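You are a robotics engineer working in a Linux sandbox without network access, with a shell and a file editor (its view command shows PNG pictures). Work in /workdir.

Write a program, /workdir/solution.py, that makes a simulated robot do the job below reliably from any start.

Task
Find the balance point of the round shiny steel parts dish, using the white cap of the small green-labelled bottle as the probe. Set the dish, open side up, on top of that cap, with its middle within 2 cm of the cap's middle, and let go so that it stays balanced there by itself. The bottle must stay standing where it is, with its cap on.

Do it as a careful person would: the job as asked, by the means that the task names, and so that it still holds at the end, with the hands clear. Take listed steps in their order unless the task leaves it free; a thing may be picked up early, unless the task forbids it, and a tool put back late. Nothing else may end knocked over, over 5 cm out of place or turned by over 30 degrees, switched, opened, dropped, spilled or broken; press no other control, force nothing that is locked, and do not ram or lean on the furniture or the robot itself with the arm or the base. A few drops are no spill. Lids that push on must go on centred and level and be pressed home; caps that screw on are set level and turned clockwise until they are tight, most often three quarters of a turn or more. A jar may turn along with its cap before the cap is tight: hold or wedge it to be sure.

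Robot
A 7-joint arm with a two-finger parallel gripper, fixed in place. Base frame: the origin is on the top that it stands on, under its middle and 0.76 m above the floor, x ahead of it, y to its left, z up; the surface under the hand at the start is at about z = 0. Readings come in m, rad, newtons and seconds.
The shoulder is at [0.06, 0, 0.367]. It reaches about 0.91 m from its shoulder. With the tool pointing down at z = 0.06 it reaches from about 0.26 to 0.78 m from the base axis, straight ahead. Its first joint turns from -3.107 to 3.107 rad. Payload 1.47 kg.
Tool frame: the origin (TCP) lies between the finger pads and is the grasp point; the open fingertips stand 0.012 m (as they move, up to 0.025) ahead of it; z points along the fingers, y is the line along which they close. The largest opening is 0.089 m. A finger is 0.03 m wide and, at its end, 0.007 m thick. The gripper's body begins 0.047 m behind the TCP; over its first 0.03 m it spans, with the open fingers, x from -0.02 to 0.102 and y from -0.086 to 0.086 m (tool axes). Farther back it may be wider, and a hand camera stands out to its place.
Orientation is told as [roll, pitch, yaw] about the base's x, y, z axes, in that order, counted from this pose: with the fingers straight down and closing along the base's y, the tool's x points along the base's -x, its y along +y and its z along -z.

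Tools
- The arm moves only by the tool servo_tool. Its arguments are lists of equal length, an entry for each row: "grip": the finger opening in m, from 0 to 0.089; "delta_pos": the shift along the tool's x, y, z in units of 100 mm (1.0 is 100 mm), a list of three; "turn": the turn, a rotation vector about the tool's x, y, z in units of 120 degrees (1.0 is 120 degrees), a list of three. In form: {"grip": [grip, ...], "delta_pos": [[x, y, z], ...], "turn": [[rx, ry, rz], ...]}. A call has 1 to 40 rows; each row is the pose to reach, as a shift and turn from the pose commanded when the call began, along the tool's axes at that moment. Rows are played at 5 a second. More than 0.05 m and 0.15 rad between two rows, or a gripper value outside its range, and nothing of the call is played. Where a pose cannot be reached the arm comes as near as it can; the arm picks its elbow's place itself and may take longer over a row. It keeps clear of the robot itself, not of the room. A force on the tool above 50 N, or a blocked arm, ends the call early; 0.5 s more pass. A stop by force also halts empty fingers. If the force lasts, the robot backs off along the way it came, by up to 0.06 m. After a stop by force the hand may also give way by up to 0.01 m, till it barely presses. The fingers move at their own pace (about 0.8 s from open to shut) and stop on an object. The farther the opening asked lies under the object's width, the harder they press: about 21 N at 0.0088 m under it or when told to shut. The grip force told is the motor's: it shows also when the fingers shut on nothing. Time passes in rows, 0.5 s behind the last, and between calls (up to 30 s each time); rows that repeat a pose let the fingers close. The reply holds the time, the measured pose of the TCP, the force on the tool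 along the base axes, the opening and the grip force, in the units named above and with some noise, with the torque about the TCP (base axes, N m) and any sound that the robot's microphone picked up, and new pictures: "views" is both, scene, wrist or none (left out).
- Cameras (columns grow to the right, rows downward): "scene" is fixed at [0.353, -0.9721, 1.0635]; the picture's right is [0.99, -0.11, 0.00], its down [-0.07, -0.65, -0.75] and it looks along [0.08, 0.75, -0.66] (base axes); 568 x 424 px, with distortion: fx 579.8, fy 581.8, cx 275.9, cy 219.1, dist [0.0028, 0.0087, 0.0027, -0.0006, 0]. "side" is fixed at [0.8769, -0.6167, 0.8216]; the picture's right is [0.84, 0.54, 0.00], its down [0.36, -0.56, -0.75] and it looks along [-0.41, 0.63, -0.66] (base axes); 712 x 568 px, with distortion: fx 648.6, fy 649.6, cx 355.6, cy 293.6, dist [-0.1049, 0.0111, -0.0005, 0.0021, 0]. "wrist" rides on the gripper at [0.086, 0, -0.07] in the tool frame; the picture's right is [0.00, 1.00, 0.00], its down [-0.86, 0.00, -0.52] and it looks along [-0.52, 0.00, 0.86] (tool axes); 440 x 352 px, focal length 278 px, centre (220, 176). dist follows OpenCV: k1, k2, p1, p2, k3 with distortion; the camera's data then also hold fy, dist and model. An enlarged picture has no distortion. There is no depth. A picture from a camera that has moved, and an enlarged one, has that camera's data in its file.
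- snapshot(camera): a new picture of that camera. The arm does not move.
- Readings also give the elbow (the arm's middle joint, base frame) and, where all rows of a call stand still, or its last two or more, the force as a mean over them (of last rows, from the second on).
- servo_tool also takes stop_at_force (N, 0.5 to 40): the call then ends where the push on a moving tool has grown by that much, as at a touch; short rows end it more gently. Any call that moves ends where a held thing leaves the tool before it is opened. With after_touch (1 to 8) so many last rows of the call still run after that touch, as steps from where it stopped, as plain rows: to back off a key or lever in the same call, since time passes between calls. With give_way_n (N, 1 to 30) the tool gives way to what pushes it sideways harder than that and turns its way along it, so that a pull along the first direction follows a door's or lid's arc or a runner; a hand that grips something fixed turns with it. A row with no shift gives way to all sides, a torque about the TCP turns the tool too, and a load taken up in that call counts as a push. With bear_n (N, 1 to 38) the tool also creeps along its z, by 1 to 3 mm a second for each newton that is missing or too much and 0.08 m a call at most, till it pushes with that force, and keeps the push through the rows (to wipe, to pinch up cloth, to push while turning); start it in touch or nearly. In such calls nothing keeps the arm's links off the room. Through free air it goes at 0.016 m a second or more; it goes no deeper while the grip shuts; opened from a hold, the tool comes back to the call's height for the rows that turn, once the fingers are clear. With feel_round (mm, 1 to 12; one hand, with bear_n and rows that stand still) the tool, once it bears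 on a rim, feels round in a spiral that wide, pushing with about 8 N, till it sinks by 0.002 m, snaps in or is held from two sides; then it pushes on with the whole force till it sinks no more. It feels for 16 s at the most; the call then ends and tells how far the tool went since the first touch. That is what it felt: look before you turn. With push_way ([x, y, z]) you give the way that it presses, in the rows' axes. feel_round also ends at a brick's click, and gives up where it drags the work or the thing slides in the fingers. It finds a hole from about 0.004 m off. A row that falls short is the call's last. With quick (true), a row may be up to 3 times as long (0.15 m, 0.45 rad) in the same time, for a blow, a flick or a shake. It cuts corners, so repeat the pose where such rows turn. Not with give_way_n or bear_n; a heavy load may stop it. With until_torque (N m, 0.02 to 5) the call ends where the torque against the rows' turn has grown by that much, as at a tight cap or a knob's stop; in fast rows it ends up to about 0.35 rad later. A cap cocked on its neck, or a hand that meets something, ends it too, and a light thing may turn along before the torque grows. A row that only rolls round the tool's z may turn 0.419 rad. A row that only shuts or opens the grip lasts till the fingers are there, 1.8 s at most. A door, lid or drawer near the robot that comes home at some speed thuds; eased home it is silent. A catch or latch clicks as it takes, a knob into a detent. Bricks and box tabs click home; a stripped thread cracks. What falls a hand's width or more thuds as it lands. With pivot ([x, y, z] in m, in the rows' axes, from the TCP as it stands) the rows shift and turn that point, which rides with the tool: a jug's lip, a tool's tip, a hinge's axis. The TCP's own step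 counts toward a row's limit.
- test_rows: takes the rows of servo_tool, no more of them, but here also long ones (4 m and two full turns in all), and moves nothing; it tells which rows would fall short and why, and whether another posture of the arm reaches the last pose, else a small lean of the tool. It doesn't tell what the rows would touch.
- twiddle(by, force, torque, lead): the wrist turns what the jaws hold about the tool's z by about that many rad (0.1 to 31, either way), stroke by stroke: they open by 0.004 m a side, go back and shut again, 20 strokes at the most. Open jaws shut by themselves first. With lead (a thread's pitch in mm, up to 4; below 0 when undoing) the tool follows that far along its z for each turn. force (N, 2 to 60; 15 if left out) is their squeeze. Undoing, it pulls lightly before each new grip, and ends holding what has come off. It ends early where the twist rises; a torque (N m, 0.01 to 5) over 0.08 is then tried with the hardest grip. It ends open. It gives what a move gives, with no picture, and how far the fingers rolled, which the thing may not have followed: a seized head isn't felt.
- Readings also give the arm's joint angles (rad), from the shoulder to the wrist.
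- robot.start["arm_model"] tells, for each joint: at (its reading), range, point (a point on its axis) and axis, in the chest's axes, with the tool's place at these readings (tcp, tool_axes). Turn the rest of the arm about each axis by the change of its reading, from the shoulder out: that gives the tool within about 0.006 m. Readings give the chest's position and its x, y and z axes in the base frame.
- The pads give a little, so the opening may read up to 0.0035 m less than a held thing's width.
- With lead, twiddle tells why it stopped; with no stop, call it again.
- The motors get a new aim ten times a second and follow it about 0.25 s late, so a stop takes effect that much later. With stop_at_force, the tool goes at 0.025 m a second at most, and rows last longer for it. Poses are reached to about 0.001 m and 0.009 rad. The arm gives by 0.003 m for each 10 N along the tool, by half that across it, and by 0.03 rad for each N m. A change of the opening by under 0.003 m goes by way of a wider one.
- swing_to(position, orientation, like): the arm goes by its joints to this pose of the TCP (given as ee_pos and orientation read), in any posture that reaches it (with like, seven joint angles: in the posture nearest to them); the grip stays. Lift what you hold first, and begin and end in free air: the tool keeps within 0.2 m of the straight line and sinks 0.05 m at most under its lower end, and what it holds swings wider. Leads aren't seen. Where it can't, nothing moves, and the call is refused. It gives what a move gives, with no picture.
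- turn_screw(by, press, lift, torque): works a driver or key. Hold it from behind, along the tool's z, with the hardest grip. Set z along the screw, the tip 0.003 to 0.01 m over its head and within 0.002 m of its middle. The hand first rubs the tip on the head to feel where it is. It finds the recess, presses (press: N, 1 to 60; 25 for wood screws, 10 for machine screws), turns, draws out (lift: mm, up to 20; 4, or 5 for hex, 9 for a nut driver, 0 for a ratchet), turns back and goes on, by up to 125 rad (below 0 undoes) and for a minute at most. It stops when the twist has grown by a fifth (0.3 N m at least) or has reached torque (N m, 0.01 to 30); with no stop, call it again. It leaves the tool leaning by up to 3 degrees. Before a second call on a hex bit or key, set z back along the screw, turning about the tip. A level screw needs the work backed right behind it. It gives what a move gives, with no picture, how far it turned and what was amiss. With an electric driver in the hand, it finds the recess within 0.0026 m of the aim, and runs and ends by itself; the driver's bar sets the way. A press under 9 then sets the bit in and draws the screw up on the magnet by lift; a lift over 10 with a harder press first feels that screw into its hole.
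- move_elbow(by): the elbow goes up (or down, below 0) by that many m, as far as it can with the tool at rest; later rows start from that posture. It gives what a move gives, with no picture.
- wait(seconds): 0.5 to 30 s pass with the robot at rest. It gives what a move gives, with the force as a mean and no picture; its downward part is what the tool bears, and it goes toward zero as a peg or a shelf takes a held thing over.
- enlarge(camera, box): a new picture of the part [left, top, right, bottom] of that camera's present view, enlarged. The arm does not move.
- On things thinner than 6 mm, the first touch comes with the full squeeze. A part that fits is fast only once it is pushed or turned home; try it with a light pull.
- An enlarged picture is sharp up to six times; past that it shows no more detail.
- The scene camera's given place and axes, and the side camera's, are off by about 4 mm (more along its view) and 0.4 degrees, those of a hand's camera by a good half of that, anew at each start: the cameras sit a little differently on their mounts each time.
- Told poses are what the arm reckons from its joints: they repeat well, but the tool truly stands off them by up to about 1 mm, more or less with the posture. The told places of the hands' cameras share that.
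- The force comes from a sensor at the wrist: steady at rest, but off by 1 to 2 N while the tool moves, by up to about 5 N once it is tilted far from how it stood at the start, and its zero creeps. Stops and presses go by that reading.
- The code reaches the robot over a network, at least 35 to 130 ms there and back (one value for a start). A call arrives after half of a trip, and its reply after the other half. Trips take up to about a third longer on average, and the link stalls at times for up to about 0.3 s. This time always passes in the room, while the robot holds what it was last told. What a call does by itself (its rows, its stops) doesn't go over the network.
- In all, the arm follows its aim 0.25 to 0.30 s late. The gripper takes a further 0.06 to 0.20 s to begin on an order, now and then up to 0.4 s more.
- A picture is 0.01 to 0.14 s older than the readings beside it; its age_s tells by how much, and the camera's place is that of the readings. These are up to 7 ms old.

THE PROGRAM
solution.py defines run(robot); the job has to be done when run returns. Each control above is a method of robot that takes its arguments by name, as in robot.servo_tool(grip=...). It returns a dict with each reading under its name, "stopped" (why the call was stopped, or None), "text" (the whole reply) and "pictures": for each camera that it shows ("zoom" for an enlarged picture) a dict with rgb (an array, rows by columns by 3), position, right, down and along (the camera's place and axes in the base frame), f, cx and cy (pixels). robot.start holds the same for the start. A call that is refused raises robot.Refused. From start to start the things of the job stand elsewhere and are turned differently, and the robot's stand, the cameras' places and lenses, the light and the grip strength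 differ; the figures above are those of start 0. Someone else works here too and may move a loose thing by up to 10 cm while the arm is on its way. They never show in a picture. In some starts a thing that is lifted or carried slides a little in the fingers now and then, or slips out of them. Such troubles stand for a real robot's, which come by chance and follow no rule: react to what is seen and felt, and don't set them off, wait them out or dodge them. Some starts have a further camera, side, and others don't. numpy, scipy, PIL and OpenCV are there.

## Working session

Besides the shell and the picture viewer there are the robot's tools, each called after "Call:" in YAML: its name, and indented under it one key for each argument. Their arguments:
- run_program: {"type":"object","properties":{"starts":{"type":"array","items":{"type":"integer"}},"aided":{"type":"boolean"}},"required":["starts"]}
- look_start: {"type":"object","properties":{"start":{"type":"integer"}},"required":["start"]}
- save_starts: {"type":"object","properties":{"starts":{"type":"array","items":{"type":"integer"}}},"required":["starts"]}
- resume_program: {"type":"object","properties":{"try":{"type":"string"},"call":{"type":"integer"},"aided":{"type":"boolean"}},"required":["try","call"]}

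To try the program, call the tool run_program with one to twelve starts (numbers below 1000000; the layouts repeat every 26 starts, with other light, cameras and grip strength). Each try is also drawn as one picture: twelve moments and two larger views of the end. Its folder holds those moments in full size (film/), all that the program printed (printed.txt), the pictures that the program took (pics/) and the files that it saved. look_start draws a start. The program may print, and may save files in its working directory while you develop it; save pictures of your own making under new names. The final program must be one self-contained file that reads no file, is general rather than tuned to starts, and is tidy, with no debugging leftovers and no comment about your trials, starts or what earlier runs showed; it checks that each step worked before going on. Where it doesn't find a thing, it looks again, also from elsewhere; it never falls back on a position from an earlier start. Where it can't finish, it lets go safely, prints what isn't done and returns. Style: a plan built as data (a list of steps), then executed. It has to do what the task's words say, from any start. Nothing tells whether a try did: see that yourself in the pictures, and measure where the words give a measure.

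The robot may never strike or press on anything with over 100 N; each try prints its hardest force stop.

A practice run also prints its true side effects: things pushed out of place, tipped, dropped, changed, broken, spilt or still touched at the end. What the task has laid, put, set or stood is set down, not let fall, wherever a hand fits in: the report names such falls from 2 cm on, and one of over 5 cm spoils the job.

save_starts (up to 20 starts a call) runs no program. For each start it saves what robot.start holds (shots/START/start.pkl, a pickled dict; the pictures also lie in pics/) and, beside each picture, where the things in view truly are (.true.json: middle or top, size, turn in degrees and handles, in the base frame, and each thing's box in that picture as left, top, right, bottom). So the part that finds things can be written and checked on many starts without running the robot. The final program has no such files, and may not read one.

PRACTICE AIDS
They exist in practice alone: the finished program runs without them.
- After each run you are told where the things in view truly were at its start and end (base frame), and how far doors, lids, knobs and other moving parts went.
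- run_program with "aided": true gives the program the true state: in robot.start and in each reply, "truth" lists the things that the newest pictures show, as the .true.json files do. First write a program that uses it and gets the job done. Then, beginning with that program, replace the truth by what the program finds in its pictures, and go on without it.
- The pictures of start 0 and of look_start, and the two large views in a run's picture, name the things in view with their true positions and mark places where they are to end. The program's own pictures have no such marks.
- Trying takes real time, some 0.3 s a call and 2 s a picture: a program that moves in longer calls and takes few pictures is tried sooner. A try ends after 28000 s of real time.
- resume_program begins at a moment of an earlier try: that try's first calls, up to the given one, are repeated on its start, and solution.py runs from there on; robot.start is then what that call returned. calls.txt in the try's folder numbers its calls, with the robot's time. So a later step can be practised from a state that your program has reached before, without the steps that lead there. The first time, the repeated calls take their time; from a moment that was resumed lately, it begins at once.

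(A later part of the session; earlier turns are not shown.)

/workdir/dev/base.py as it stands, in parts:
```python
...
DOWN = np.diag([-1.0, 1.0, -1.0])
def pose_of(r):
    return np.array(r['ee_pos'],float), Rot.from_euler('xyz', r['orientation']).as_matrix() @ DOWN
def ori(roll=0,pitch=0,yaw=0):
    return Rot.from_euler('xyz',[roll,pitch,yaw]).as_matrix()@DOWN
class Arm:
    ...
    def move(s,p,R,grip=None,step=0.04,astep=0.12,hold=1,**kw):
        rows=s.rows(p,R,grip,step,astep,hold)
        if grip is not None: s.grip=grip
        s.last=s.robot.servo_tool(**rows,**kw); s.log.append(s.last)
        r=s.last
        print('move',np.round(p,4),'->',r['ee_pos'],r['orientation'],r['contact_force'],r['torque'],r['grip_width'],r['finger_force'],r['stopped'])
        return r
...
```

Call:
run_program:
  starts: [24]
  aided: true

```text
start 24: the program crashed; ended at 22 s after 18 calls; force stops 0; side effects: none; picture: runs/004_start24/film.png
truly, at the start (base frame, m): steel parts dish middle [0.8, 0.015, 0.021], turned 0.0 degrees; lid middle [0.389, 0.071, 0.114], turned -36.0 degrees; flux cleaner bottle middle [0.389, 0.071, 0.059], turned -36.0 degrees; lid middle [0.55, -0.29, 0.21], turned 10.0 degrees; screen heating plate plug middle [0.42, -0.172, 0.012], turned 0.0 degrees; water bottle middle [0.55, -0.29, 0.107], turned 10.0 degrees; battery charging dock plug middle [0.28, -0.172, 0.012], turned 0.0 degrees; screen heating plate cord middle [0.418, -0.266, 0.012]; battery charging dock cord middle [0.281, -0.227, 0.016]; dock switch middle [0.352, -0.281, 0.023], turned to -12.0 degrees (shut -12.0, open 12.0); vacuum laminator plug middle [0.745, -0.175, 0.012], turned 0.0 degrees
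truly, at the end (base frame, m): steel parts dish middle [0.8, 0.015, 0.021], turned 0.0 degrees; lid middle [0.389, 0.071, 0.114], turned -36.0 degrees; flux cleaner bottle middle [0.389, 0.071, 0.059], turned -36.0 degrees; lid middle [0.55, -0.29, 0.21], turned 10.0 degrees; screen heating plate plug middle [0.42, -0.172, 0.012], turned 0.0 degrees; water bottle middle [0.55, -0.29, 0.107], turned 10.0 degrees; vacuum laminator plug middle [0.745, -0.175, 0.012], turned 0.0 degrees; screen heating plate cord middle [0.418, -0.266, 0.012]; battery charging dock plug middle [0.28, -0.172, 0.012], turned 0.0 degrees; screw tub middle [0.669, -0.289, 0.016], turned 0.0 degrees; dock switch middle [0.352, -0.281, 0.023], turned to -12.0 degrees (shut -12.0, open 12.0); battery charging dock cord middle [0.281, -0.227, 0.016]
truly, parts that move: dock switch turns from -12 (shut) to 12 (open) degrees: -12 at the start, -12 to -12 on the way, -12 at the end; spray pump slides from 0 (shut) to 6 (open) mm: -0 at the start, -0 to -0 on the way, -0 at the end
': 'flux cleaner bottle', 'centre': [0.389, 0.071, 0.059], 'size': [0.046, 0.046, 0.118], 'yaw': -36.0, 'tilt': 0, 'foot_top_z': [0.0, 0.118]}
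    {'name': 'steel parts dish', 'centre': [0.8, 0.015, 0.021], 'size': [0.15, 0.146, 0.042], 'yaw': 0.0, 'tilt': 0, 'foot_top_z': [0.0, 0.042]}
    {'name': 'flux cleaner bottle', 'centre': [0.389, 0.071, 0.059], 'size': [0.046, 0.046, 0.118], 'yaw': -36.0, 'tilt': 0, 'foot_top_z': [0.0, 0.118]}
move [0.317 0.071 0.194] -> [0.5415, 0.002, 0.315] [0.0, 0.002, 0.806] [0.0, 0.1, 0.3] [-0.02, 0.0, 0.01] 0.0 22.1 None
    {'name': 'steel parts dish', 'centre': [0.8, 0.015, 0.021], 'size': [0.15, 0.146, 0.042], 'yaw': 0.0, 'tilt': 0, 'foot_top_z': [0.0, 0.042]}
    {'name': 'flux cleaner bottle', 'centre': [0.389, 0.071, 0.059], 'size': [0.046, 0.046, 0.118], 'yaw': -36.0, 'tilt': 0, 'foot_top_z': [0.0, 0.118]}
    {'name': 'steel parts dish', 'centre': [0.8, 0.015, 0.021], 'size': [0.15, 0.146, 0.042], 'yaw': 0.0, 'tilt': 0, 'foot_top_z': [0.0, 0.042]}
    {'name': 'flux cleaner bottle', 'centre': [0.389, 0.071, 0.059], 'size': [0.046, 0.046, 0.118], 'yaw': -36.0, 'tilt': 0, 'foot_top_z': [0.0, 0.118]}
    {'name': 'steel parts dish', 'centre': [0.8, 0.015, 0.021], 'size': [0.15, 0.146, 0.042], 'yaw': 0.0, 'tilt': 0, 'foot_top_z': [0.0, 0.042]}
    {'name': 'flux cleaner bottle', 'centre': [0.389, 0.071, 0.059], 'size': [0.046, 0.046, 0.118], 'yaw': -36.0, 'tilt': 0, 'foot_top_z': [0.0, 0.118]}
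time_s: 20.5
ee_pos: [0.5415, 0.0021, 0.315]
orientation: [0.0, 0.004, 0.808]
contact_force: [-0.1, -0.2, 0.0]
mean force: [0.05, -0.08, 0.09]
torque: [0.03, -0.02, 0.0]
grip_width: 0.0
finger_force: 22.6
joint angles: [2.185, -1.737, -0.929, 1.887, -1.536, 2.234, -3.061]
elbow: [0.264, -0.216, 0.3499]
chest position: [0.0, -0.0, 0.3672]
chest axes: [[1.0, 0.0, 0.0], [0.0, 1.0, 0.0], [0.0, 0.0, 1.0]]
move [0.317 0.071 0.17 ] -> [0.5375, 0.0033, 0.3113] [-0.009, 0.0, 0.817] [0.2, 0.1, 0.4] [-0.02, 0.03, 0.0] 0.0 22.1 None
move [0.317 0.071 0.169] -> [0.5328, 0.0039, 0.3077] [-0.009, 0.0, 0.826] [0.1, 0.0, 0.3] [0.01, 0.02, 0.01] 0.0 22.8 None
None
Traceback (most recent call last):
  File "solution.py", line 69, in run
    if k==0: f0=a.last['mean force'][2]
                ~~~~~~^^^^^^^^^^^^^^
KeyError: 'mean force'
```

```bash
cd /workdir; grep -v "^   " runs/004_start24/printed.txt | cut -c1-220 | head -30; python3 - <<'E'
import pickle,glob
for i in range(40):
    s=pickle.load(open(f'shots/{i}/start.pkl','rb')); print(i,s['ee_pos'],s['joint angles'],s['elbow'])
print(s['arm_model']['range'])
E
```

```text
move [0.55 0.   0.32] -> [0.5487, 0.0013, 0.3194] [0.0, 0.004, 0.79] [-0.3, -0.1, 0.2] [0.01, -0.04, 0.0] 0.0887 0.0 None
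move [0.68  0.015 0.16 ] -> [0.5486, 0.0013, 0.3194] [0.0, 0.004, 0.79] [0.0, 0.1, 0.0] [-0.01, 0.0, 0.0] 0.0347 0.1 None
move [0.7109 0.015  0.089 ] -> [0.5486, 0.0013, 0.3194] [0.0, 0.004, 0.79] [0.0, 0.1, 0.2] [-0.01, 0.0, 0.0] 0.0347 0.1 None
move [0.728 0.015 0.042] -> [0.5486, 0.0013, 0.3194] [0.0, 0.004, 0.79] [-0.1, 0.1, 0.2] [-0.01, -0.02, -0.01] 0.0347 0.1 None
time_s: 8.9
ee_pos: [0.5486, 0.0013, 0.3194]
orientation: [0.0, 0.004, 0.79]
contact_force: [-0.2, 0.1, 0.1]
mean force: [-0.09, 0.0, 0.11]
torque: [-0.01, -0.03, 0.0]
grip_width: 0.0347
finger_force: 0.0
joint angles: [2.194, -1.707, -0.937, 1.852, -1.531, 2.218, -3.06]
elbow: [0.2661, -0.2151, 0.3579]
chest position: [0.0, -0.0, 0.3672]
chest axes: [[1.0, 0.0, 0.0], [0.0, 1.0, 0.0], [0.0, 0.0, 1.0]]
move [0.728 0.015 0.042] -> [0.5486, 0.0013, 0.3194] [0.0, 0.004, 0.79] [0.0, 0.0, 0.1] [0.0, 0.0, 0.0] 0.0 22.6 None
time_s: 12.8
ee_pos: [0.5486, 0.0013, 0.3194]
orientation: [0.0, 0.004, 0.79]
contact_force: [0.0, 0.1, 0.1]
mean force: [0.01, -0.04, 0.05]
torque: [-0.01, 0.01, 0.0]
grip_width: 0.0
finger_force: 22.6
joint angles: [2.194, -1.707, -0.937, 1.852, -1.531, 2.218, -3.06]
elbow: [0.2661, -0.2151, 0.3579]
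chest position: [0.0, -0.0, 0.3672]
chest axes: [[1.0, 0.0, 0.0], [0.0, 1.0, 0.0], [0.0, 0.0, 1.0]]
move [0.728 0.015 0.082] -> [0.5486, 0.0013, 0.3194] [0.0, 0.004, 0.79] [-0.1, -0.1, 0.0] [0.01, -0.02, 0.01] 0.0 22.7 None
0 [0.274, -0.2696, 0.3223] [-1.004, -0.424, 0.094, 2.464, 0.044, 1.1, 2.204] [0.025, 0.0639, 0.6559]
1 [0.4587, -0.0638, 0.316] [-1.695, -0.923, 1.201, 2.224, 0.85, 1.435, 2.29] [0.1359, 0.215, 0.559]
2 [0.4573, 0.0695, 0.28] [1.527, -0.559, -1.234, 2.325, -0.595, 1.101, -2.496] [0.103, -0.1421, 0.6251]
3 [0.269, -0.252, 0.3679] [-0.988, -0.517, 0.091, 2.402, 0.047, 1.253, 2.218] [0.0091, 0.0851, 0.6481]
4 [0.445, 0.1005, 0.3502] [1.6, -0.688, -1.086, 2.199, -0.613, 1.353, -2.365] [0.111, -0.166, 0.6089]
5 [0.4593, -0.0549, 0.3308] [-1.658, -0.902, 1.171, 2.199, 0.813, 1.454, 2.332] [0.127, 0.2122, 0.565]
6 [0.4507, 0.0387, 0.3676] [1.487, -0.77, -1.059, 2.168, -0.658, 1.449, -2.468] [0.09, -0.1891, 0.595]
7 [0.4629, 0.2049, 0.313] [0.382, -0.042, 0.087, 2.131, 0.005, 1.054, -2.674] [0.095, 0.0191, 0.662]
8 [0.3325, -0.2339, 0.3173] [-0.89, -0.367, 0.166, 2.429, 0.068, 1.075, 2.374] [0.031, 0.05, 0.6591]
9 [0.4223, -0.1892, 0.3371] [-0.916, -0.229, 0.407, 2.232, 0.098, 1.121, 2.578] [0.065, 0.028, 0.663]
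10 [0.4415, -0.1388, 0.3143] [-1.869, -0.874, 1.213, 2.224, 0.819, 1.395, 2.129] [0.1692, 0.1891, 0.569]
11 [0.3956, -0.3085, 0.3105] [-0.792, -0.028, 0.049, 2.122, 0.002, 1.047, 2.398] [0.0931, -0.03, 0.6611]
12 [0.4583, -0.0656, 0.3461] [-1.703, -0.922, 1.143, 2.162, 0.812, 1.508, 2.295] [0.137, 0.212, 0.562]
13 [0.359, 0.3624, 0.3047] [0.784, 0.024, 0.098, 2.08, -0.003, 1.038, -2.258] [0.098, 0.045, 0.659]
14 [0.4559, 0.082, 0.2967] [1.557, -0.595, -1.201, 2.292, -0.604, 1.164, -2.45] [0.1071, -0.149, 0.6199]
15 [0.4334, 0.0351, 0.3571] [1.449, -0.836, -1.023, 2.241, -0.693, 1.457, -2.431] [0.0802, -0.2031, 0.584]
16 [0.4301, -0.17, 0.3271] [-0.962, -0.234, 0.497, 2.258, 0.122, 1.093, 2.608] [0.067, 0.0328, 0.6632]
17 [0.4215, 0.1908, 0.3466] [1.176, -0.271, -0.632, 2.21, -0.175, 1.159, -2.51] [0.074, -0.047, 0.6609]
18 [0.4451, 0.1281, 0.3241] [1.651, -0.595, -1.143, 2.238, -0.571, 1.236, -2.349] [0.1191, -0.1421, 0.6221]
19 [0.2842, 0.238, 0.2862] [0.761, -0.445, 0.051, 2.59, 0.026, 0.997, -2.349] [0.0011, -0.0529, 0.6541]
20 [0.451, -0.105, 0.3341] [-1.782, -0.883, 1.169, 2.189, 0.799, 1.449, 2.217] [0.1521, 0.1989, 0.5689]
21 [0.4302, -0.1564, 0.3091] [-0.899, -0.23, 0.473, 2.311, 0.12, 1.04, 2.642] [0.0649, 0.032, 0.6631]
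22 [0.4289, 0.0872, 0.3644] [1.531, -0.749, -1.002, 2.222, -0.62, 1.419, -2.358] [0.0969, -0.181, 0.601]
23 [0.4613, 0.2695, 0.2784] [0.216, 0.103, 0.386, 2.072, -0.049, 0.974, -2.515] [0.1331, 0.0359, 0.6529]
24 [0.4689, -0.015, 0.3313] [1.398, -0.712, -1.178, 2.197, -0.67, 1.326, -2.625] [0.0771, -0.1819, 0.602]
25 [0.2755, 0.2438, 0.2958] [0.742, -0.466, 0.098, 2.574, 0.052, 1.031, -2.337] [-0.0058, -0.0541, 0.6521]
26 [0.4425, -0.1356, 0.3184] [-1.864, -0.883, 1.203, 2.215, 0.82, 1.41, 2.135] [0.1692, 0.191, 0.567]
27 [0.461, 0.0413, 0.3528] [1.557, -0.784, -1.126, 2.164, -0.705, 1.431, -2.443] [0.1051, -0.1918, 0.5902]
28 [0.3409, 0.1126, 0.3027] [0.963, -0.651, -0.522, 2.613, -0.339, 1.134, -2.459] [0.0011, -0.1311, 0.6279]
29 [0.4059, 0.347, 0.373] [0.661, 0.042, 0.127, 1.859, -0.005, 1.241, -2.349] [0.1071, 0.045, 0.658]
30 [0.3884, 0.1591, 0.3095] [1.299, -0.473, -0.766, 2.417, -0.363, 1.105, -2.384] [0.068, -0.1059, 0.6452]
31 [0.3713, -0.2961, 0.3139] [-0.846, -0.117, 0.082, 2.208, 0.01, 1.051, 2.372] [0.075, -0.011, 0.6641]
32 [0.4573, 0.0728, 0.3371] [1.588, -0.717, -1.145, 2.204, -0.663, 1.342, -2.405] [0.111, -0.1751, 0.602]
33 [0.3984, 0.142, 0.3243] [1.269, -0.49, -0.771, 2.377, -0.367, 1.155, -2.428] [0.064, -0.1112, 0.643]
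34 [0.4708, -0.1657, 0.2853] [-0.457, -0.042, 0.072, 2.213, 0.003, 0.969, 2.754] [0.098, -0.0141, 0.662]
35 [0.3573, -0.3002, 0.2867] [-0.894, -0.108, 0.099, 2.283, 0.014, 0.969, 2.34] [0.077, -0.012, 0.6642]
36 [0.4439, 0.1314, 0.3065] [1.641, -0.546, -1.164, 2.274, -0.546, 1.162, -2.368] [0.1181, -0.1311, 0.628]
37 [0.4571, -0.0757, 0.3606] [-1.709, -0.878, 1.122, 2.135, 0.766, 1.511, 2.3] [0.1361, 0.202, 0.5719]
38 [0.3838, 0.2587, 0.3677] [0.709, -0.209, -0.031, 2.145, -0.007, 1.204, -2.461] [0.054, -0.007, 0.6651]
39 [0.4364, -0.2677, 0.3358] [-0.663, -0.03, 0.044, 2.049, 0.002, 1.122, 2.522] [0.096, -0.025, 0.6611]
[[-3.05433, 3.05433], [-2.02458, 2.05949], [-3.05433, 3.05433], [-0.05236, 3.15905], [-3.05433, 3.05433], [-1.65806, 3.10669], [-3.05433, 3.05433]]
```

View /workdir/runs/004_start24/film.png

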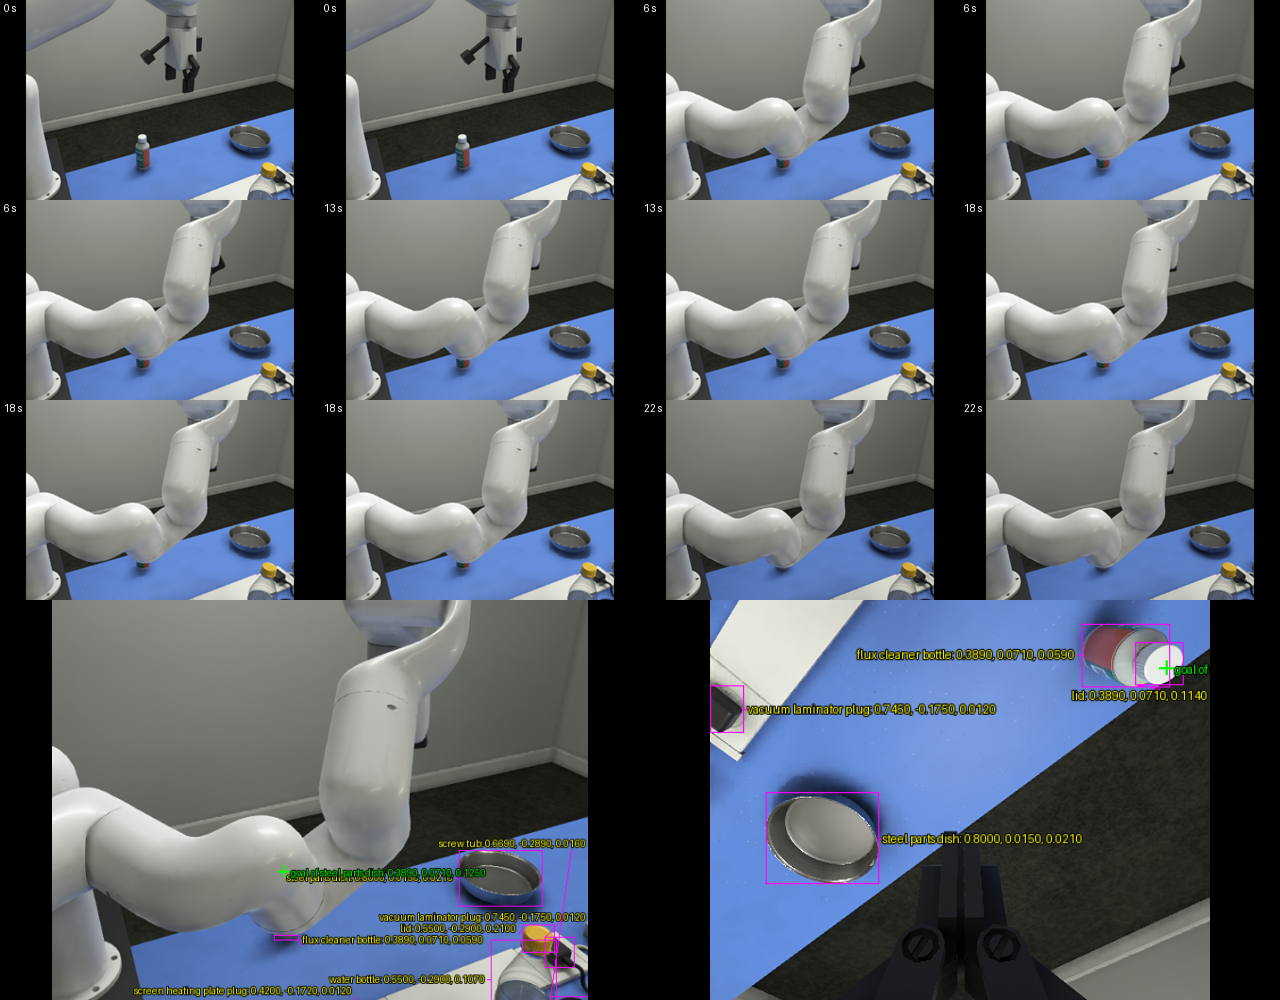

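```bash
cd /workdir; cat >> dev/base.py <<'E'
def proj(p,X):
    d=np.asarray(X)-p['position']; z=d@p['along']
    return np.array([p['cx']+p['f']*(d@p['right'])/z,p['cy']+p['f']*(d@p['down'])/z]), z
def zoom(a,cam,X,half=0.11):
    p=a.robot.start['pictures'][cam]; u,z=proj(p,X); h=half*p['f']/z
    H,W=p['rgb'].shape[:2]
    box=[int(max(0,u[0]-h)),int(max(0,u[1]-h*.8)),int(min(W,u[0]+h)),int(min(H,u[1]+h*.8))]
    try:
        r=a.robot.enlarge(camera=cam,box=box); a.log.append(r); show(r)
    except a.robot.Refused as e: print('refused',e)
def show(r):
    for t in r.get('truth',[]):
        if t['name'] in('steel parts dish','flux cleaner bottle'): print('   ',t['name'][:5],t['centre'],t['tilt'],t['yaw'])
def euler(R): return Rot.from_matrix(R@DOWN).as_euler('xyz').tolist()
def Rz(a): return Rot.from_euler('z',a).as_matrix()
def Ry(a): return Rot.from_euler('y',a).as_matrix()
def Rx(a): return Rot.from_euler('x',a).as_matrix()
E
sed -i "s/r\['finger_force'\],r\['stopped'\])/r['finger_force'],r['stopped'],r['joint angles'])/" dev/base.py
cat dev/base.py > solution.py; cat >> solution.py <<'E'
def run(robot):
    a=Arm(robot)
    t=robot.start['truth']
    d=np.array([x for x in t if x['name']=='steel parts dish'][0]['centre'])
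    b=np.array([x for x in t if x['name']=='flux cleaner bottle'][0]['centre'])
    p,R=pose_of(a.last)
    a.move([p[0],p[1],0.40],R)
    a.last=robot.swing_to(position=[0.55,0.2,0.42],orientation=[0,0,-np.pi/2],like=[0.3,0.2,0,1.6,0,1.3,-1.3]); print(a.last['text'])
    a.log.append(robot.snapshot(camera='wrist')); print(a.log[-1].keys())
    a.log.append(robot.enlarge(camera='wrist',box=[0,0,440,352])); print(a.log[-1]['text'],a.log[-1]['pictures']['zoom']['rgb'].shape)
    a.log.append(robot.enlarge(camera='wrist',box=[220,0,440,220])); print(a.log[-1]['text'],a.log[-1]['pictures']['zoom']['rgb'].shape)
    lean=0.35
    R=Ry(-lean)@ori(0,0,-np.pi/2)
    a.move([d[0]-0.1,d[1],0.18],R,grip=0.035,views='wrist')
    show(a.last)
    d=np.array([x for x in a.last['truth'] if x['name']=='steel parts dish'][0]['centre'])
    g=np.array([d[0]-0.072,d[1],0.042])
    a.move(g-R[:,2]*0.05,R,views='wrist')
    a.move(g,R,stop_at_force=4,views='wrist')
    print(robot.wait(seconds=2)['mean force'])
    a.move(g,R,grip=0.0,hold=4,views='wrist'); show(a.last)
    print(robot.wait(seconds=2)['mean force'])
    a.move(g+[0,0,0.04],R,step=0.01,views='wrist'); show(a.last)
    print(robot.wait(seconds=2)['mean force'])
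    off=g-np.array([d[0],d[1],0])
    a.move(g+[-0.1,0,0.35],R,step=0.02,views='wrist'); show(a.last)
    zoom(a,'side',g+[-0.03,0,0.33]); zoom(a,'scene',g+[-0.03,0,0.33])
    top=np.array([b[0],b[1],0.122])
    R=Rz(-np.pi/2)@R; off=Rz(-np.pi/2)@off
    a.move(top+off+[0.12,0,0.03],R,step=0.02,views='wrist'); show(a.last)
    a.move(top+off+[0,0,0.03],R,step=0.02,views='wrist'); show(a.last)
    zoom(a,'side',top); zoom(a,'scene',top)
    print(robot.wait(seconds=2)['mean force'])
    a.move(top+off+[0,0,0.006],R,step=0.01)
    for k in range(12):
        a.move(top+off+[0,0,0.005-0.001*k],R,hold=0); f=robot.wait(seconds=0.6)['mean force']; print(f)
        if k==0: f0=f[2]
        if abs(f[2]-f0)>1.5: break
    zoom(a,'side',top); zoom(a,'scene',top)
    p,_=pose_of(a.last)
    a.move(p,R,grip=0.03,hold=4,views='wrist'); show(a.last)
    zoom(a,'side',top); zoom(a,'scene',top)
    a.move(p-R[:,2]*0.08,R,step=0.01,views='wrist'); show(a.last)
    robot.wait(seconds=3)
    zoom(a,'side',top); zoom(a,'scene',top)
    pickle.dump(a.log,open('log.pkl','wb'))
E
```

```text
(no output)
```

Call:
run_program:
  starts: [24]
  aided: true

```text
start 24: the program ran to its end; ended at 58 s after 45 calls; force stops 0; side effects: none; picture: runs/005_start24/film.png
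truly, at the start (base frame, m): steel parts dish middle [0.8, 0.015, 0.021], turned 0.0 degrees; lid middle [0.389, 0.071, 0.114], turned -36.0 degrees; flux cleaner bottle middle [0.389, 0.071, 0.059], turned -36.0 degrees; lid middle [0.55, -0.29, 0.21], turned 10.0 degrees; screen heating plate plug middle [0.42, -0.172, 0.012], turned 0.0 degrees; water bottle middle [0.55, -0.29, 0.107], turned 10.0 degrees; battery charging dock plug middle [0.28, -0.172, 0.012], turned 0.0 degrees; screen heating plate cord middle [0.418, -0.266, 0.012]; battery charging dock cord middle [0.281, -0.227, 0.016]; dock switch middle [0.352, -0.281, 0.023], turned to -12.0 degrees (shut -12.0, open 12.0); vacuum laminator plug middle [0.745, -0.175, 0.012], turned 0.0 degrees
truly, at the end (base frame, m): steel parts dish middle [0.389, 0.071, 0.142], turned -91.0 degrees; lid middle [0.389, 0.071, 0.114], turned -36.0 degrees; flux cleaner bottle middle [0.389, 0.071, 0.059], turned -36.0 degrees; screen heating plate plug middle [0.42, -0.172, 0.012], turned 0.0 degrees; battery charging dock plug middle [0.28, -0.172, 0.012], turned 0.0 degrees
truly, parts that move: dock switch turns from -12 (shut) to 12 (open) degrees: -12 at the start, -12 to -12 on the way, -12 at the end; spray pump slides from 0 (shut) to 6 (open) mm: -0 at the start, -0 to -0 on the way, -0 at the end
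0.1, 0.2, -2.8] [0.2, -0.01, 0.01] 0.0059 27.9 None [0.415, 0.056, 0.143, 2.47, -0.41, 0.853, 0.874]
move [0.389 0.143 0.169] -> [0.3888, 0.1432, 0.1693] [0.347, 0.002, -3.14] [0.6, 0.0, -2.5] [0.25, 0.08, -0.03] 0.0059 27.7 None [0.414, 0.054, 0.143, 2.477, -0.41, 0.841, 0.864]
[0.16, 0.1, -2.47]
move [0.389 0.143 0.168] -> [0.3895, 0.1425, 0.1681] [0.349, -0.002, -3.14] [0.0, 0.1, -2.4] [0.21, 0.02, -0.01] 0.0059 27.8 None [0.412, 0.059, 0.141, 2.473, -0.41, 0.843, 0.86]
[0.08, 0.13, -2.66]
move [0.389 0.143 0.167] -> [0.3885, 0.1431, 0.167] [0.354, 0.0, -3.138] [0.3, 0.1, -2.7] [0.21, 0.05, -0.02] 0.0059 27.6 None [0.415, 0.063, 0.143, 2.473, -0.417, 0.843, 0.873]
[0.23, 0.03, -2.73]
move [0.389 0.143 0.166] -> [0.3893, 0.1428, 0.1651] [0.349, 0.0, 3.135] [0.0, -0.1, -2.8] [0.23, 0.01, -0.01] 0.0059 27.3 None [0.412, 0.068, 0.141, 2.473, -0.414, 0.836, 0.874]
[0.04, -0.07, -2.69]
move [0.389 0.143 0.165] -> [0.3885, 0.1434, 0.1653] [0.349, -0.004, -3.138] [0.3, -0.1, -2.7] [0.24, 0.03, -0.02] 0.0059 27.5 None [0.414, 0.066, 0.143, 2.475, -0.414, 0.838, 0.867]
[0.18, -0.01, -2.54]
move [0.389 0.143 0.164] -> [0.3894, 0.1431, 0.1642] [0.354, 0.0, -3.14] [0.2, 0.2, -2.6] [0.2, 0.03, -0.01] 0.0059 27.7 None [0.414, 0.072, 0.141, 2.473, -0.424, 0.838, 0.878]
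[0.15, 0.19, -2.65]
move [0.389 0.143 0.163] -> [0.3897, 0.1431, 0.164] [0.351, 0.001, 3.136] [0.7, 0.0, -1.0] [0.13, 0.02, 0.01] 0.0059 27.8 None [0.414, 0.072, 0.141, 2.471, -0.421, 0.834, 0.881]
[0.59, 0.17, -0.82]
    steel [0.389, 0.071, 0.143] 0 -91.0
    flux  [0.389, 0.071, 0.059] 0 -36.0
    steel [0.389, 0.071, 0.143] 0 -91.0
    flux  [0.389, 0.071, 0.059] 0 -36.0
move [0.3897 0.1431 0.164 ] -> [0.3893, 0.1428, 0.163] [0.35, 0.003, -3.138] [0.4, -0.2, 0.5] [0.05, 0.06, -0.02] 0.0301 0.1 None [0.412, 0.072, 0.141, 2.477, -0.426, 0.827, 0.878]
    steel [0.389, 0.071, 0.142] 0 -91.0
    flux  [0.389, 0.071, 0.059] 0 -36.0
    steel [0.389, 0.071, 0.142] 0 -91.0
    flux  [0.389, 0.071, 0.059] 0 -36.0
    steel [0.389, 0.071, 0.142] 0 -91.0
    flux  [0.389, 0.071, 0.059] 0 -36.0
move [0.3897 0.1705 0.2391] -> [0.3895, 0.1701, 0.2394] [0.346, -0.004, 3.138] [0.3, -0.3, 0.3] [0.05, 0.04, -0.01] 0.0301 0.0 None [0.445, -0.051, 0.182, 2.356, -0.305, 1.068, 0.806]
    steel [0.389, 0.071, 0.142] 0 -91.0
    flux  [0.389, 0.071, 0.059] 0 -36.0
    steel [0.389, 0.071, 0.142] 0 -91.0
    flux  [0.389, 0.071, 0.059] 0 -36.0
    steel [0.389, 0.071, 0.142] 0 -91.0
    flux  [0.389, 0.071, 0.059] 0 -36.0
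```

```bash
cd /workdir; grep -v "^    flux" runs/005_start24/printed.txt | cut -c1-200 | head -48; cat > dev/sheet.py <<'E'
import sys,glob,os
from PIL import Image,ImageDraw
def sheet(files,out,cols=4,w=440,h=352):
    rows=(len(files)+cols-1)//cols
    W=Image.new('RGB',(cols*w,rows*h))
    for j,f in enumerate(files):
        im=Image.open(f).convert('RGB'); s=min(w/im.width,h/im.height); im=im.resize((int(im.width*s),int(im.height*s)),Image.LANCZOS)
        ImageDraw.Draw(im).text((3,3),'/'.join(f.split('/')[-3::2]),fill=(255,255,0))
        W.paste(im,((j%cols)*w,(j//cols)*h))
    W.save(out)
if __name__=='__main__':
    sheet(sys.argv[2:],sys.argv[1])
E
python3 dev/sheet.py /tmp/a.png $(ls runs/005_start24/pics/*.png | grep -v 000_ | head -20)
```

```text
move [ 0.4689 -0.015   0.4   ] -> [0.4682, -0.0149, 0.4004] [0.0, 0.0, 0.0] [-0.4, 0.2, 0.0] [-0.03, -0.06, 0.0] 0.0887 0.1 None [1.381, -0.689, -1.066, 2.042, -0.593, 1.494, -2.66]
time_s: 3.8
ee_pos: [0.5498, 0.2002, 0.4195]
orientation: [0.002, 0.0, -1.571]
contact_force: [-0.3, -0.1, -0.1]
torque: [0.02, -0.04, -0.01]
grip_width: 0.0887
finger_force: 0.1
joint angles: [0.346, 0.173, 0.049, 1.566, -0.009, 1.401, -1.176]
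elbow: [0.1549, 0.0372, 0.6469]
chest position: [0.0, -0.0, 0.3672]
chest axes: [[1.0, 0.0, 0.0], [0.0, 1.0, 0.0], [0.0, 0.0, 1.0]]
dict_keys(['stopped', 'text', 'taken', 'truth', 'pictures'])
1.00 times; it has an f, cx and cy of its own (352, 440, 3)
1.60 times; it has an f, cx and cy of its own (352, 440, 3)
move [0.7   0.015 0.18 ] -> [0.6998, 0.0143, 0.1803] [0.347, 0.0, -1.571] [-0.3, -0.2, 0.2] [0.03, -0.04, 0.01] 0.0353 0.1 None [0.051, 0.55, -0.028, 1.859, 0.012, 0.386, -1.553]
    steel [0.8, 0.015, 0.021] 0 0.0
move [0.7109 0.015  0.089 ] -> [0.711, 0.0156, 0.0884] [0.347, 0.0, -1.569] [0.1, 0.0, 0.0] [0.0, 0.02, 0.01] 0.0347 0.0 None [0.04, 0.778, -0.016, 1.782, 0.002, 0.234, -1.543]
move [0.728 0.015 0.042] -> [0.7278, 0.0147, 0.0419] [0.354, -0.004, -1.569] [-0.2, 0.1, 0.1] [-0.01, -0.03, 0.0] 0.0347 0.0 None [0.037, 0.934, -0.016, 1.662, -0.007, 0.194, -1.536]
[-0.15, -0.12, 0.04]
move [0.728 0.015 0.042] -> [0.728, 0.0151, 0.0425] [0.348, 0.005, -1.574] [-1.9, -1.3, 0.5] [0.07, 0.03, -0.02] 0.0059 27.6 None [0.028, 0.934, -0.005, 1.655, -0.003, 0.206, -1.538]
    steel [0.8, 0.015, 0.021] 0 -1.0
[-0.62, -1.33, 0.29]
move [0.728 0.015 0.082] -> [0.7279, 0.0151, 0.0819] [0.351, -0.003, -1.573] [-0.3, -0.1, -2.8] [0.02, 0.18, 0.01] 0.0059 28.2 None [0.058, 0.836, -0.035, 1.696, 0.038, 0.258, -1.567]
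    steel [0.8, 0.015, 0.06] 1 0.0
[-0.14, -0.18, -2.87]
move [0.628 0.015 0.392] -> [0.6277, 0.0149, 0.3915] [0.351, -0.003, -1.571] [-0.1, 0.1, -2.9] [0.0, 0.19, 0.0] 0.0059 27.6 None [0.063, 0.045, -0.033, 1.92, -0.017, 0.826, -1.531]
    steel [0.7, 0.015, 0.37] 1 0.0
    steel [0.7, 0.015, 0.37] 1 0.0
    steel [0.7, 0.015, 0.37] 1 0.0
move [0.509 0.143 0.194] -> [0.509, 0.1431, 0.1953] [0.346, 0.002, -3.138] [0.3, -0.1, -2.2] [0.26, 0.05, -0.02] 0.0059 27.6 None [0.358, 0.29, 0.084, 2.072, -0.412, 0.972, 0.703]
    steel [0.509, 0.071, 0.173] 1 -90.0
move [0.389 0.143 0.194] -> [0.389, 0.1431, 0.1937] [0.347, -0.002, -3.14] [-0.2, 0.0, -2.7] [0.23, -0.03, 0.01] 0.0059 27.8 None [0.417, -0.005, 0.145, 2.459, -0.37, 0.915, 0.82]
    steel [0.389, 0.071, 0.172] 1 -90.0
    steel [0.389, 0.071, 0.172] 1 -90.0
    steel [0.389, 0.071, 0.172] 1 -90.0
[0.21, -0.2, -2.82]
move [0.389 0.143 0.17 ] -> [0.3888, 0.1432, 0.1701] [0.352, 0.0, 3.137] [-0.1, 0.2, -2.8] [0.2, -0.01, 0.01] 0.0059 27.9 None [0.415, 0.056, 0.143, 2.47, -0.41, 0.853, 0.874]
move [0.389 0.143 0.169] -> [0.3888, 0.1432, 0.1693] [0.347, 0.002, -3.14] [0.6, 0.0, -2.5] [0.25, 0.08, -0.03] 0.0059 27.7 None [0.414, 0.054, 0.143, 2.477, -0.41, 0.841, 0.864]
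[0.16, 0.1, -2.47]
move [0.389 0.143 0.168] -> [0.3895, 0.1425, 0.1681] [0.349, -0.002, -3.14] [0.0, 0.1, -2.4] [0.21, 0.02, -0.01] 0.0059 27.8 None [0.412, 0.059, 0.141, 2.473, -0.41, 0.843, 0.86]
[0.08, 0.13, -2.66]
move [0.389 0.143 0.167] -> [0.3885, 0.1431, 0.167] [0.354, 0.0, -3.138] [0.3, 0.1, -2.7] [0.21, 0.05, -0.02] 0.0059 27.6 None [0.415, 0.063, 0.143, 2.473, -0.417, 0.843, 0.873]
[0.23, 0.03, -2.73]
move [0.389 0.143 0.166] -> [0.3893, 0.1428, 0.1651] [0.349, 0.0, 3.135] [0.0, -0.1, -2.8] [0.23, 0.01, -0.01] 0.0059 27.3 None [0.412, 0.068, 0.141, 2.473, -0.414, 0.836, 0.874]
[0.04, -0.07, -2.69]
move [0.389 0.143 0.165] -> [0.3885, 0.1434, 0.1653] [0.349, -0.004, -3.138] [0.3, -0.1, -2.7] [0.24, 0.03, -0.02] 0.0059 27.5 None [0.414, 0.066, 0.143, 2.475, -0.414, 0.838, 0.867]
[0.18, -0.01, -2.54]
```

View /tmp/a.png

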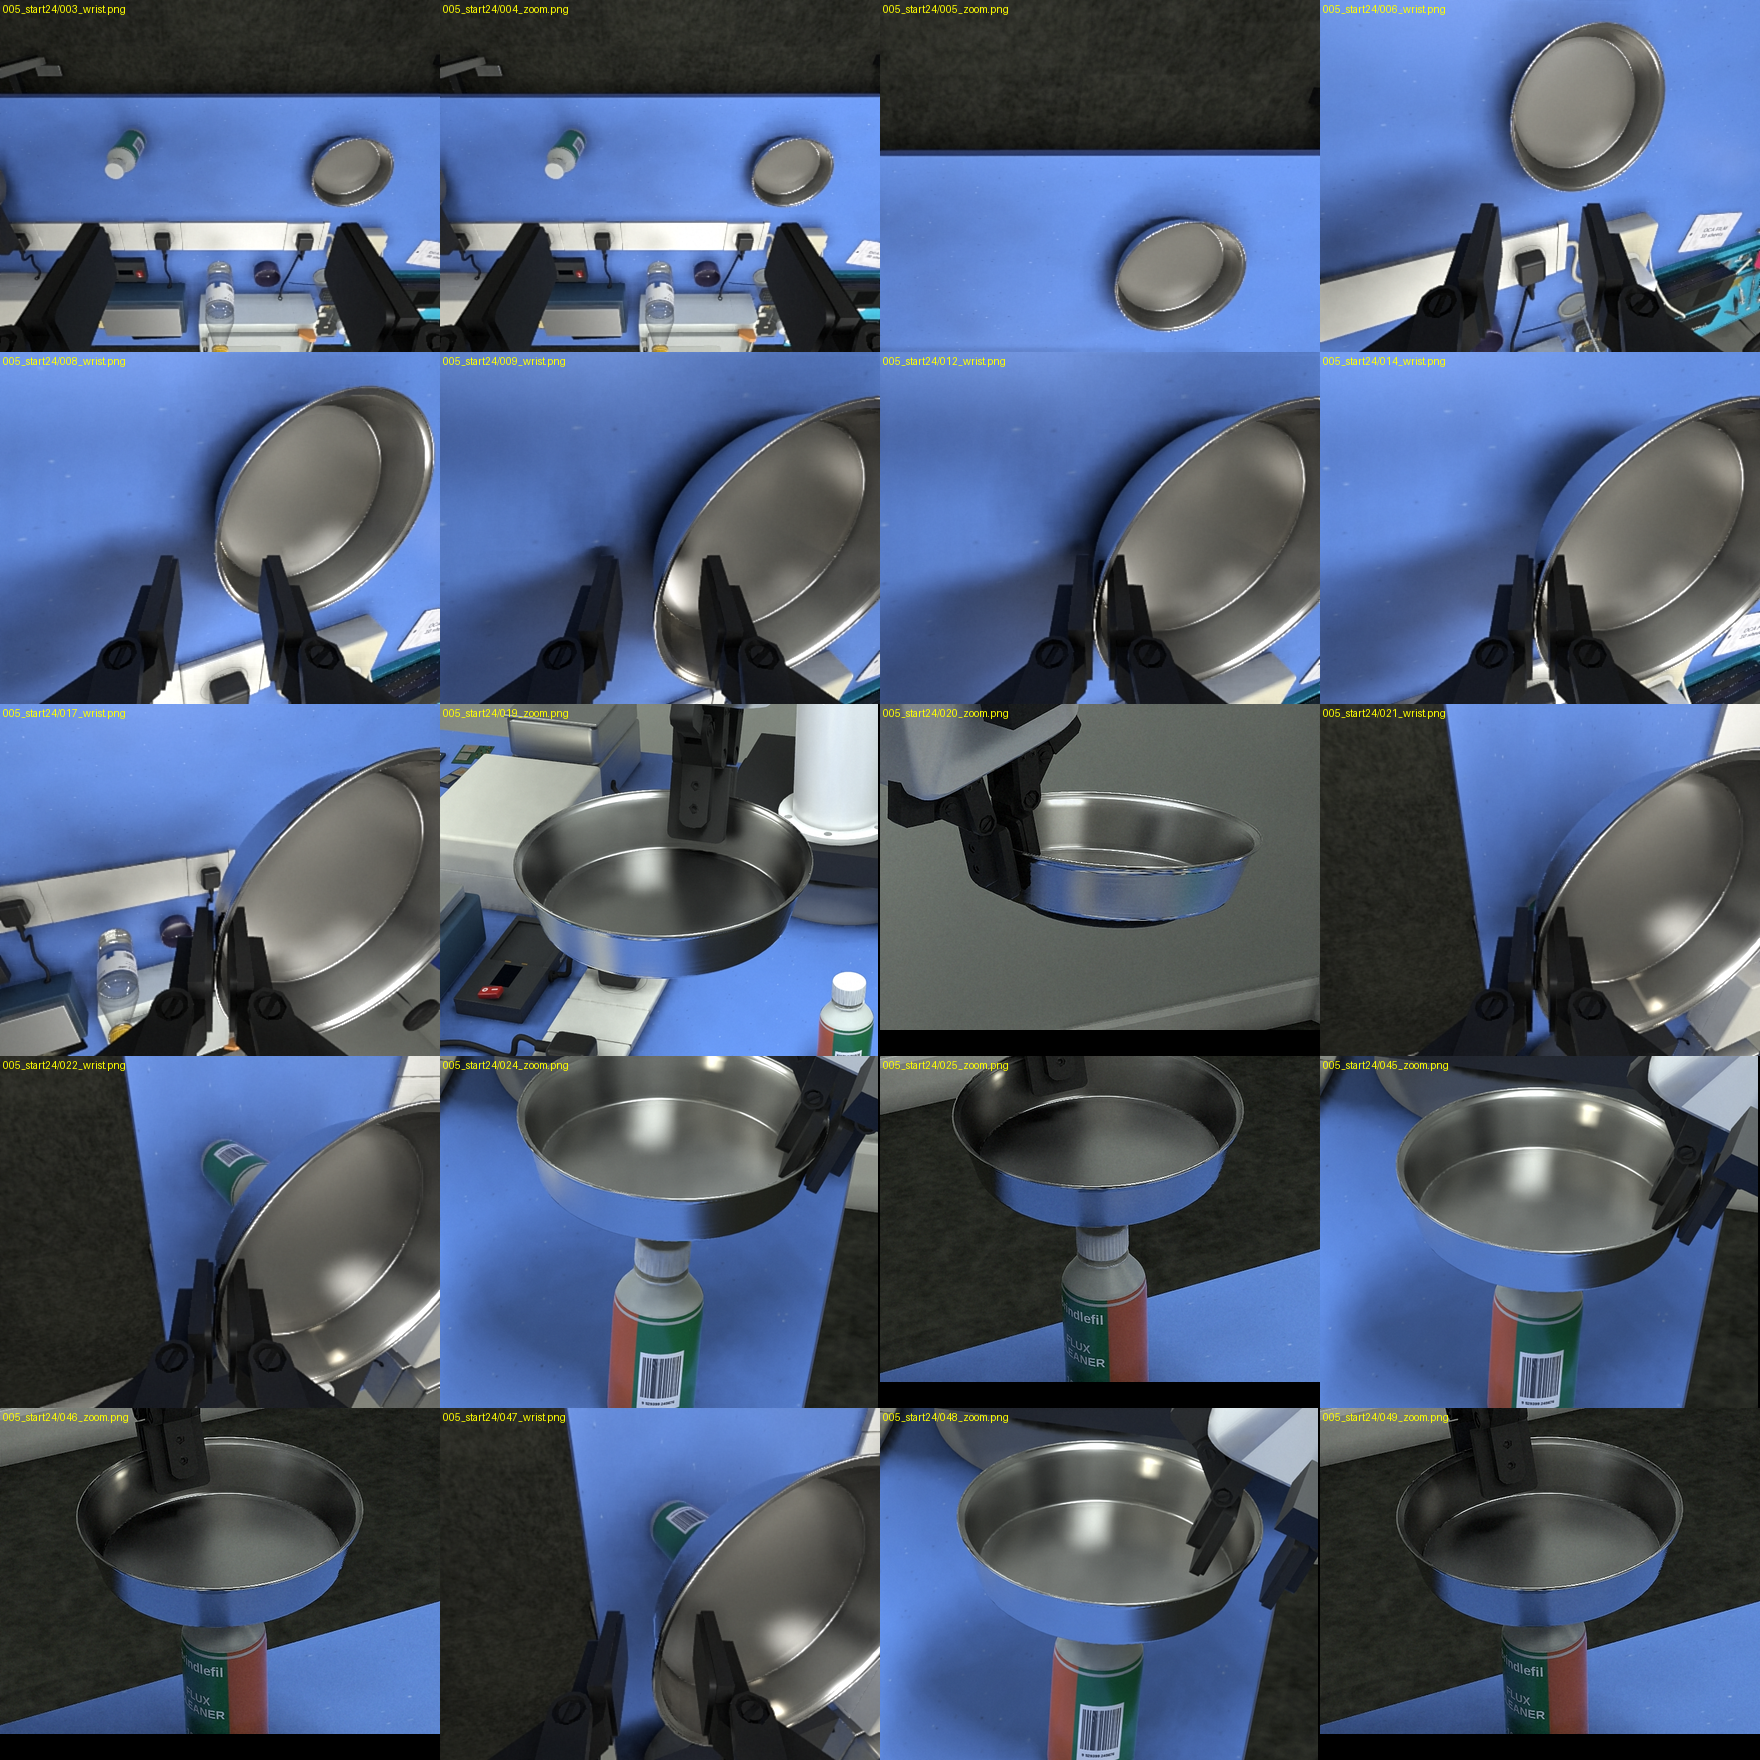

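```bash
cd /workdir; cat dev/base.py > solution.py; cat >> solution.py <<'E'
def T(r,name):
    x=[t for t in r.get('truth',[]) if t['name']==name]
    return np.array(x[0]['centre']) if x else None
def cap_of(r):
    for t in r.get('truth',[]):
        if t['name']=='flux cleaner bottle' or (t['name']=='lid' and abs(t['size'][0]-0.028)<0.001): return np.array(t['centre'][:2])
def grasp(c,az,lean=0.35):
    R=Rz(az)@Ry(-lean)@ori(0,0,-np.pi/2)
    return np.array([c[0],c[1],c[2]+0.042])-Rz(az)@[0.072,0,0],R
def run(robot):
    a=Arm(robot); a.tags=[]
    try: job(robot,a)
    finally: pickle.dump(a.log,open('log.pkl','wb'))
def job(robot,a):
    def mv(tag,*x,**k):
        print(tag,end=' '); r=a.move(*x,**k); r['tag']=tag; print('   t',r['time_s']); show(r); return r
    a.log.append(dict(robot.start,tag='start'))
    p,R=pose_of(a.last)
    a.move([p[0],p[1],0.40],R)
    a.last=robot.swing_to(position=[0.52,0.16,0.46],orientation=[0,0,-np.pi/2],like=[0.3,0.2,0,1.6,0,1.3,-1.3])
    r=mv('survey',[0.52,0.16,0.46],ori(0,0,-np.pi/2),hold=0,views='both')
    d=T(r,'steel parts dish'); b=cap_of(r)
    if b is None: b=cap_of(robot.start)
    d[2]=0
    az=0.0
    if np.linalg.norm(b-d[:2])<0.25: az=0.6*np.sign(b[1]-d[1])
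    g,R=grasp(d,az)
    r=mv('high',g+[-0.02,0,0.15],R,grip=0.035,views='wrist')
    d=T(r,'steel parts dish'); d[2]=0; g,R=grasp(d,az)
    r=mv('hover',g-R[:,2]*0.06,R,views='wrist')
    d=T(r,'steel parts dish'); d[2]=0; g,R=grasp(d,az)
    r=mv('astride',g,R,stop_at_force=5,views='wrist')
    r=mv('pinch',g,R,grip=0.0,hold=3,views='wrist')
    r=mv('lift',g+[0,0,0.03],R,step=0.01,views='wrist')
    g,R=grasp([d[0],d[1],0.16],az)
    r=mv('rise',g,R,step=0.02,views='wrist')
    if r['grip_width']<0.002: robot.wait(seconds=2); a.log.append(robot.snapshot(camera='scene')); return
    for az in (0,-0.5,-1.0,-1.5):
        c=np.array([b[0],b[1],0.16])+Rz(az)@[0.11,-0.02,0]
        g,R=grasp(c,az)
        t=robot.test_rows(**a.rows(g,R,hold=0))['text']; print(az,t)
        if t.startswith('every'): break
    r=mv('look',g,R,step=0.025,views='wrist')
    if r['grip_width']<0.002: robot.wait(seconds=2); a.log.append(robot.snapshot(camera='scene')); return
    if cap_of(r) is not None: b=cap_of(r)
    for az in (0,-0.5,-1.0,-1.5,-2.0):
        g,R=grasp([b[0],b[1],0.14],az)
        t=robot.test_rows(**a.rows(g,R,hold=0))['text']; print(az,t)
        if t.startswith('every'): break
    r=mv('over',g,R,step=0.02,views='wrist')
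    if r['grip_width']<0.002: robot.wait(seconds=2); a.log.append(robot.snapshot(camera='scene')); return
    if cap_of(r) is not None: b=cap_of(r)
    dd=T(r,'steel parts dish')
    g=pose_of(r)[0]+[b[0]-dd[0],b[1]-dd[1],0.122+0.021+0.006-dd[2]]
    r=mv('near',g,R,step=0.005)
    print(robot.wait(seconds=1)['mean force'])
    r=mv('touch',g-[0,0,0.012],R,step=0.001,stop_at_force=2.0,views='wrist')
    print(robot.wait(seconds=1)['mean force'])
    p,R=pose_of(r)
    r=mv('loosen',p,R,grip=0.014,hold=3,views='wrist')
    r=mv('open',p,R,grip=0.035,hold=3,views='wrist')
    r=mv('away',p-R[:,2]*0.06,R,step=0.01,views='wrist')
    r=mv('final',p-R[:,2]*0.06+[0,0,0.08],R,views='both')
E
```

```text
(no output)
```

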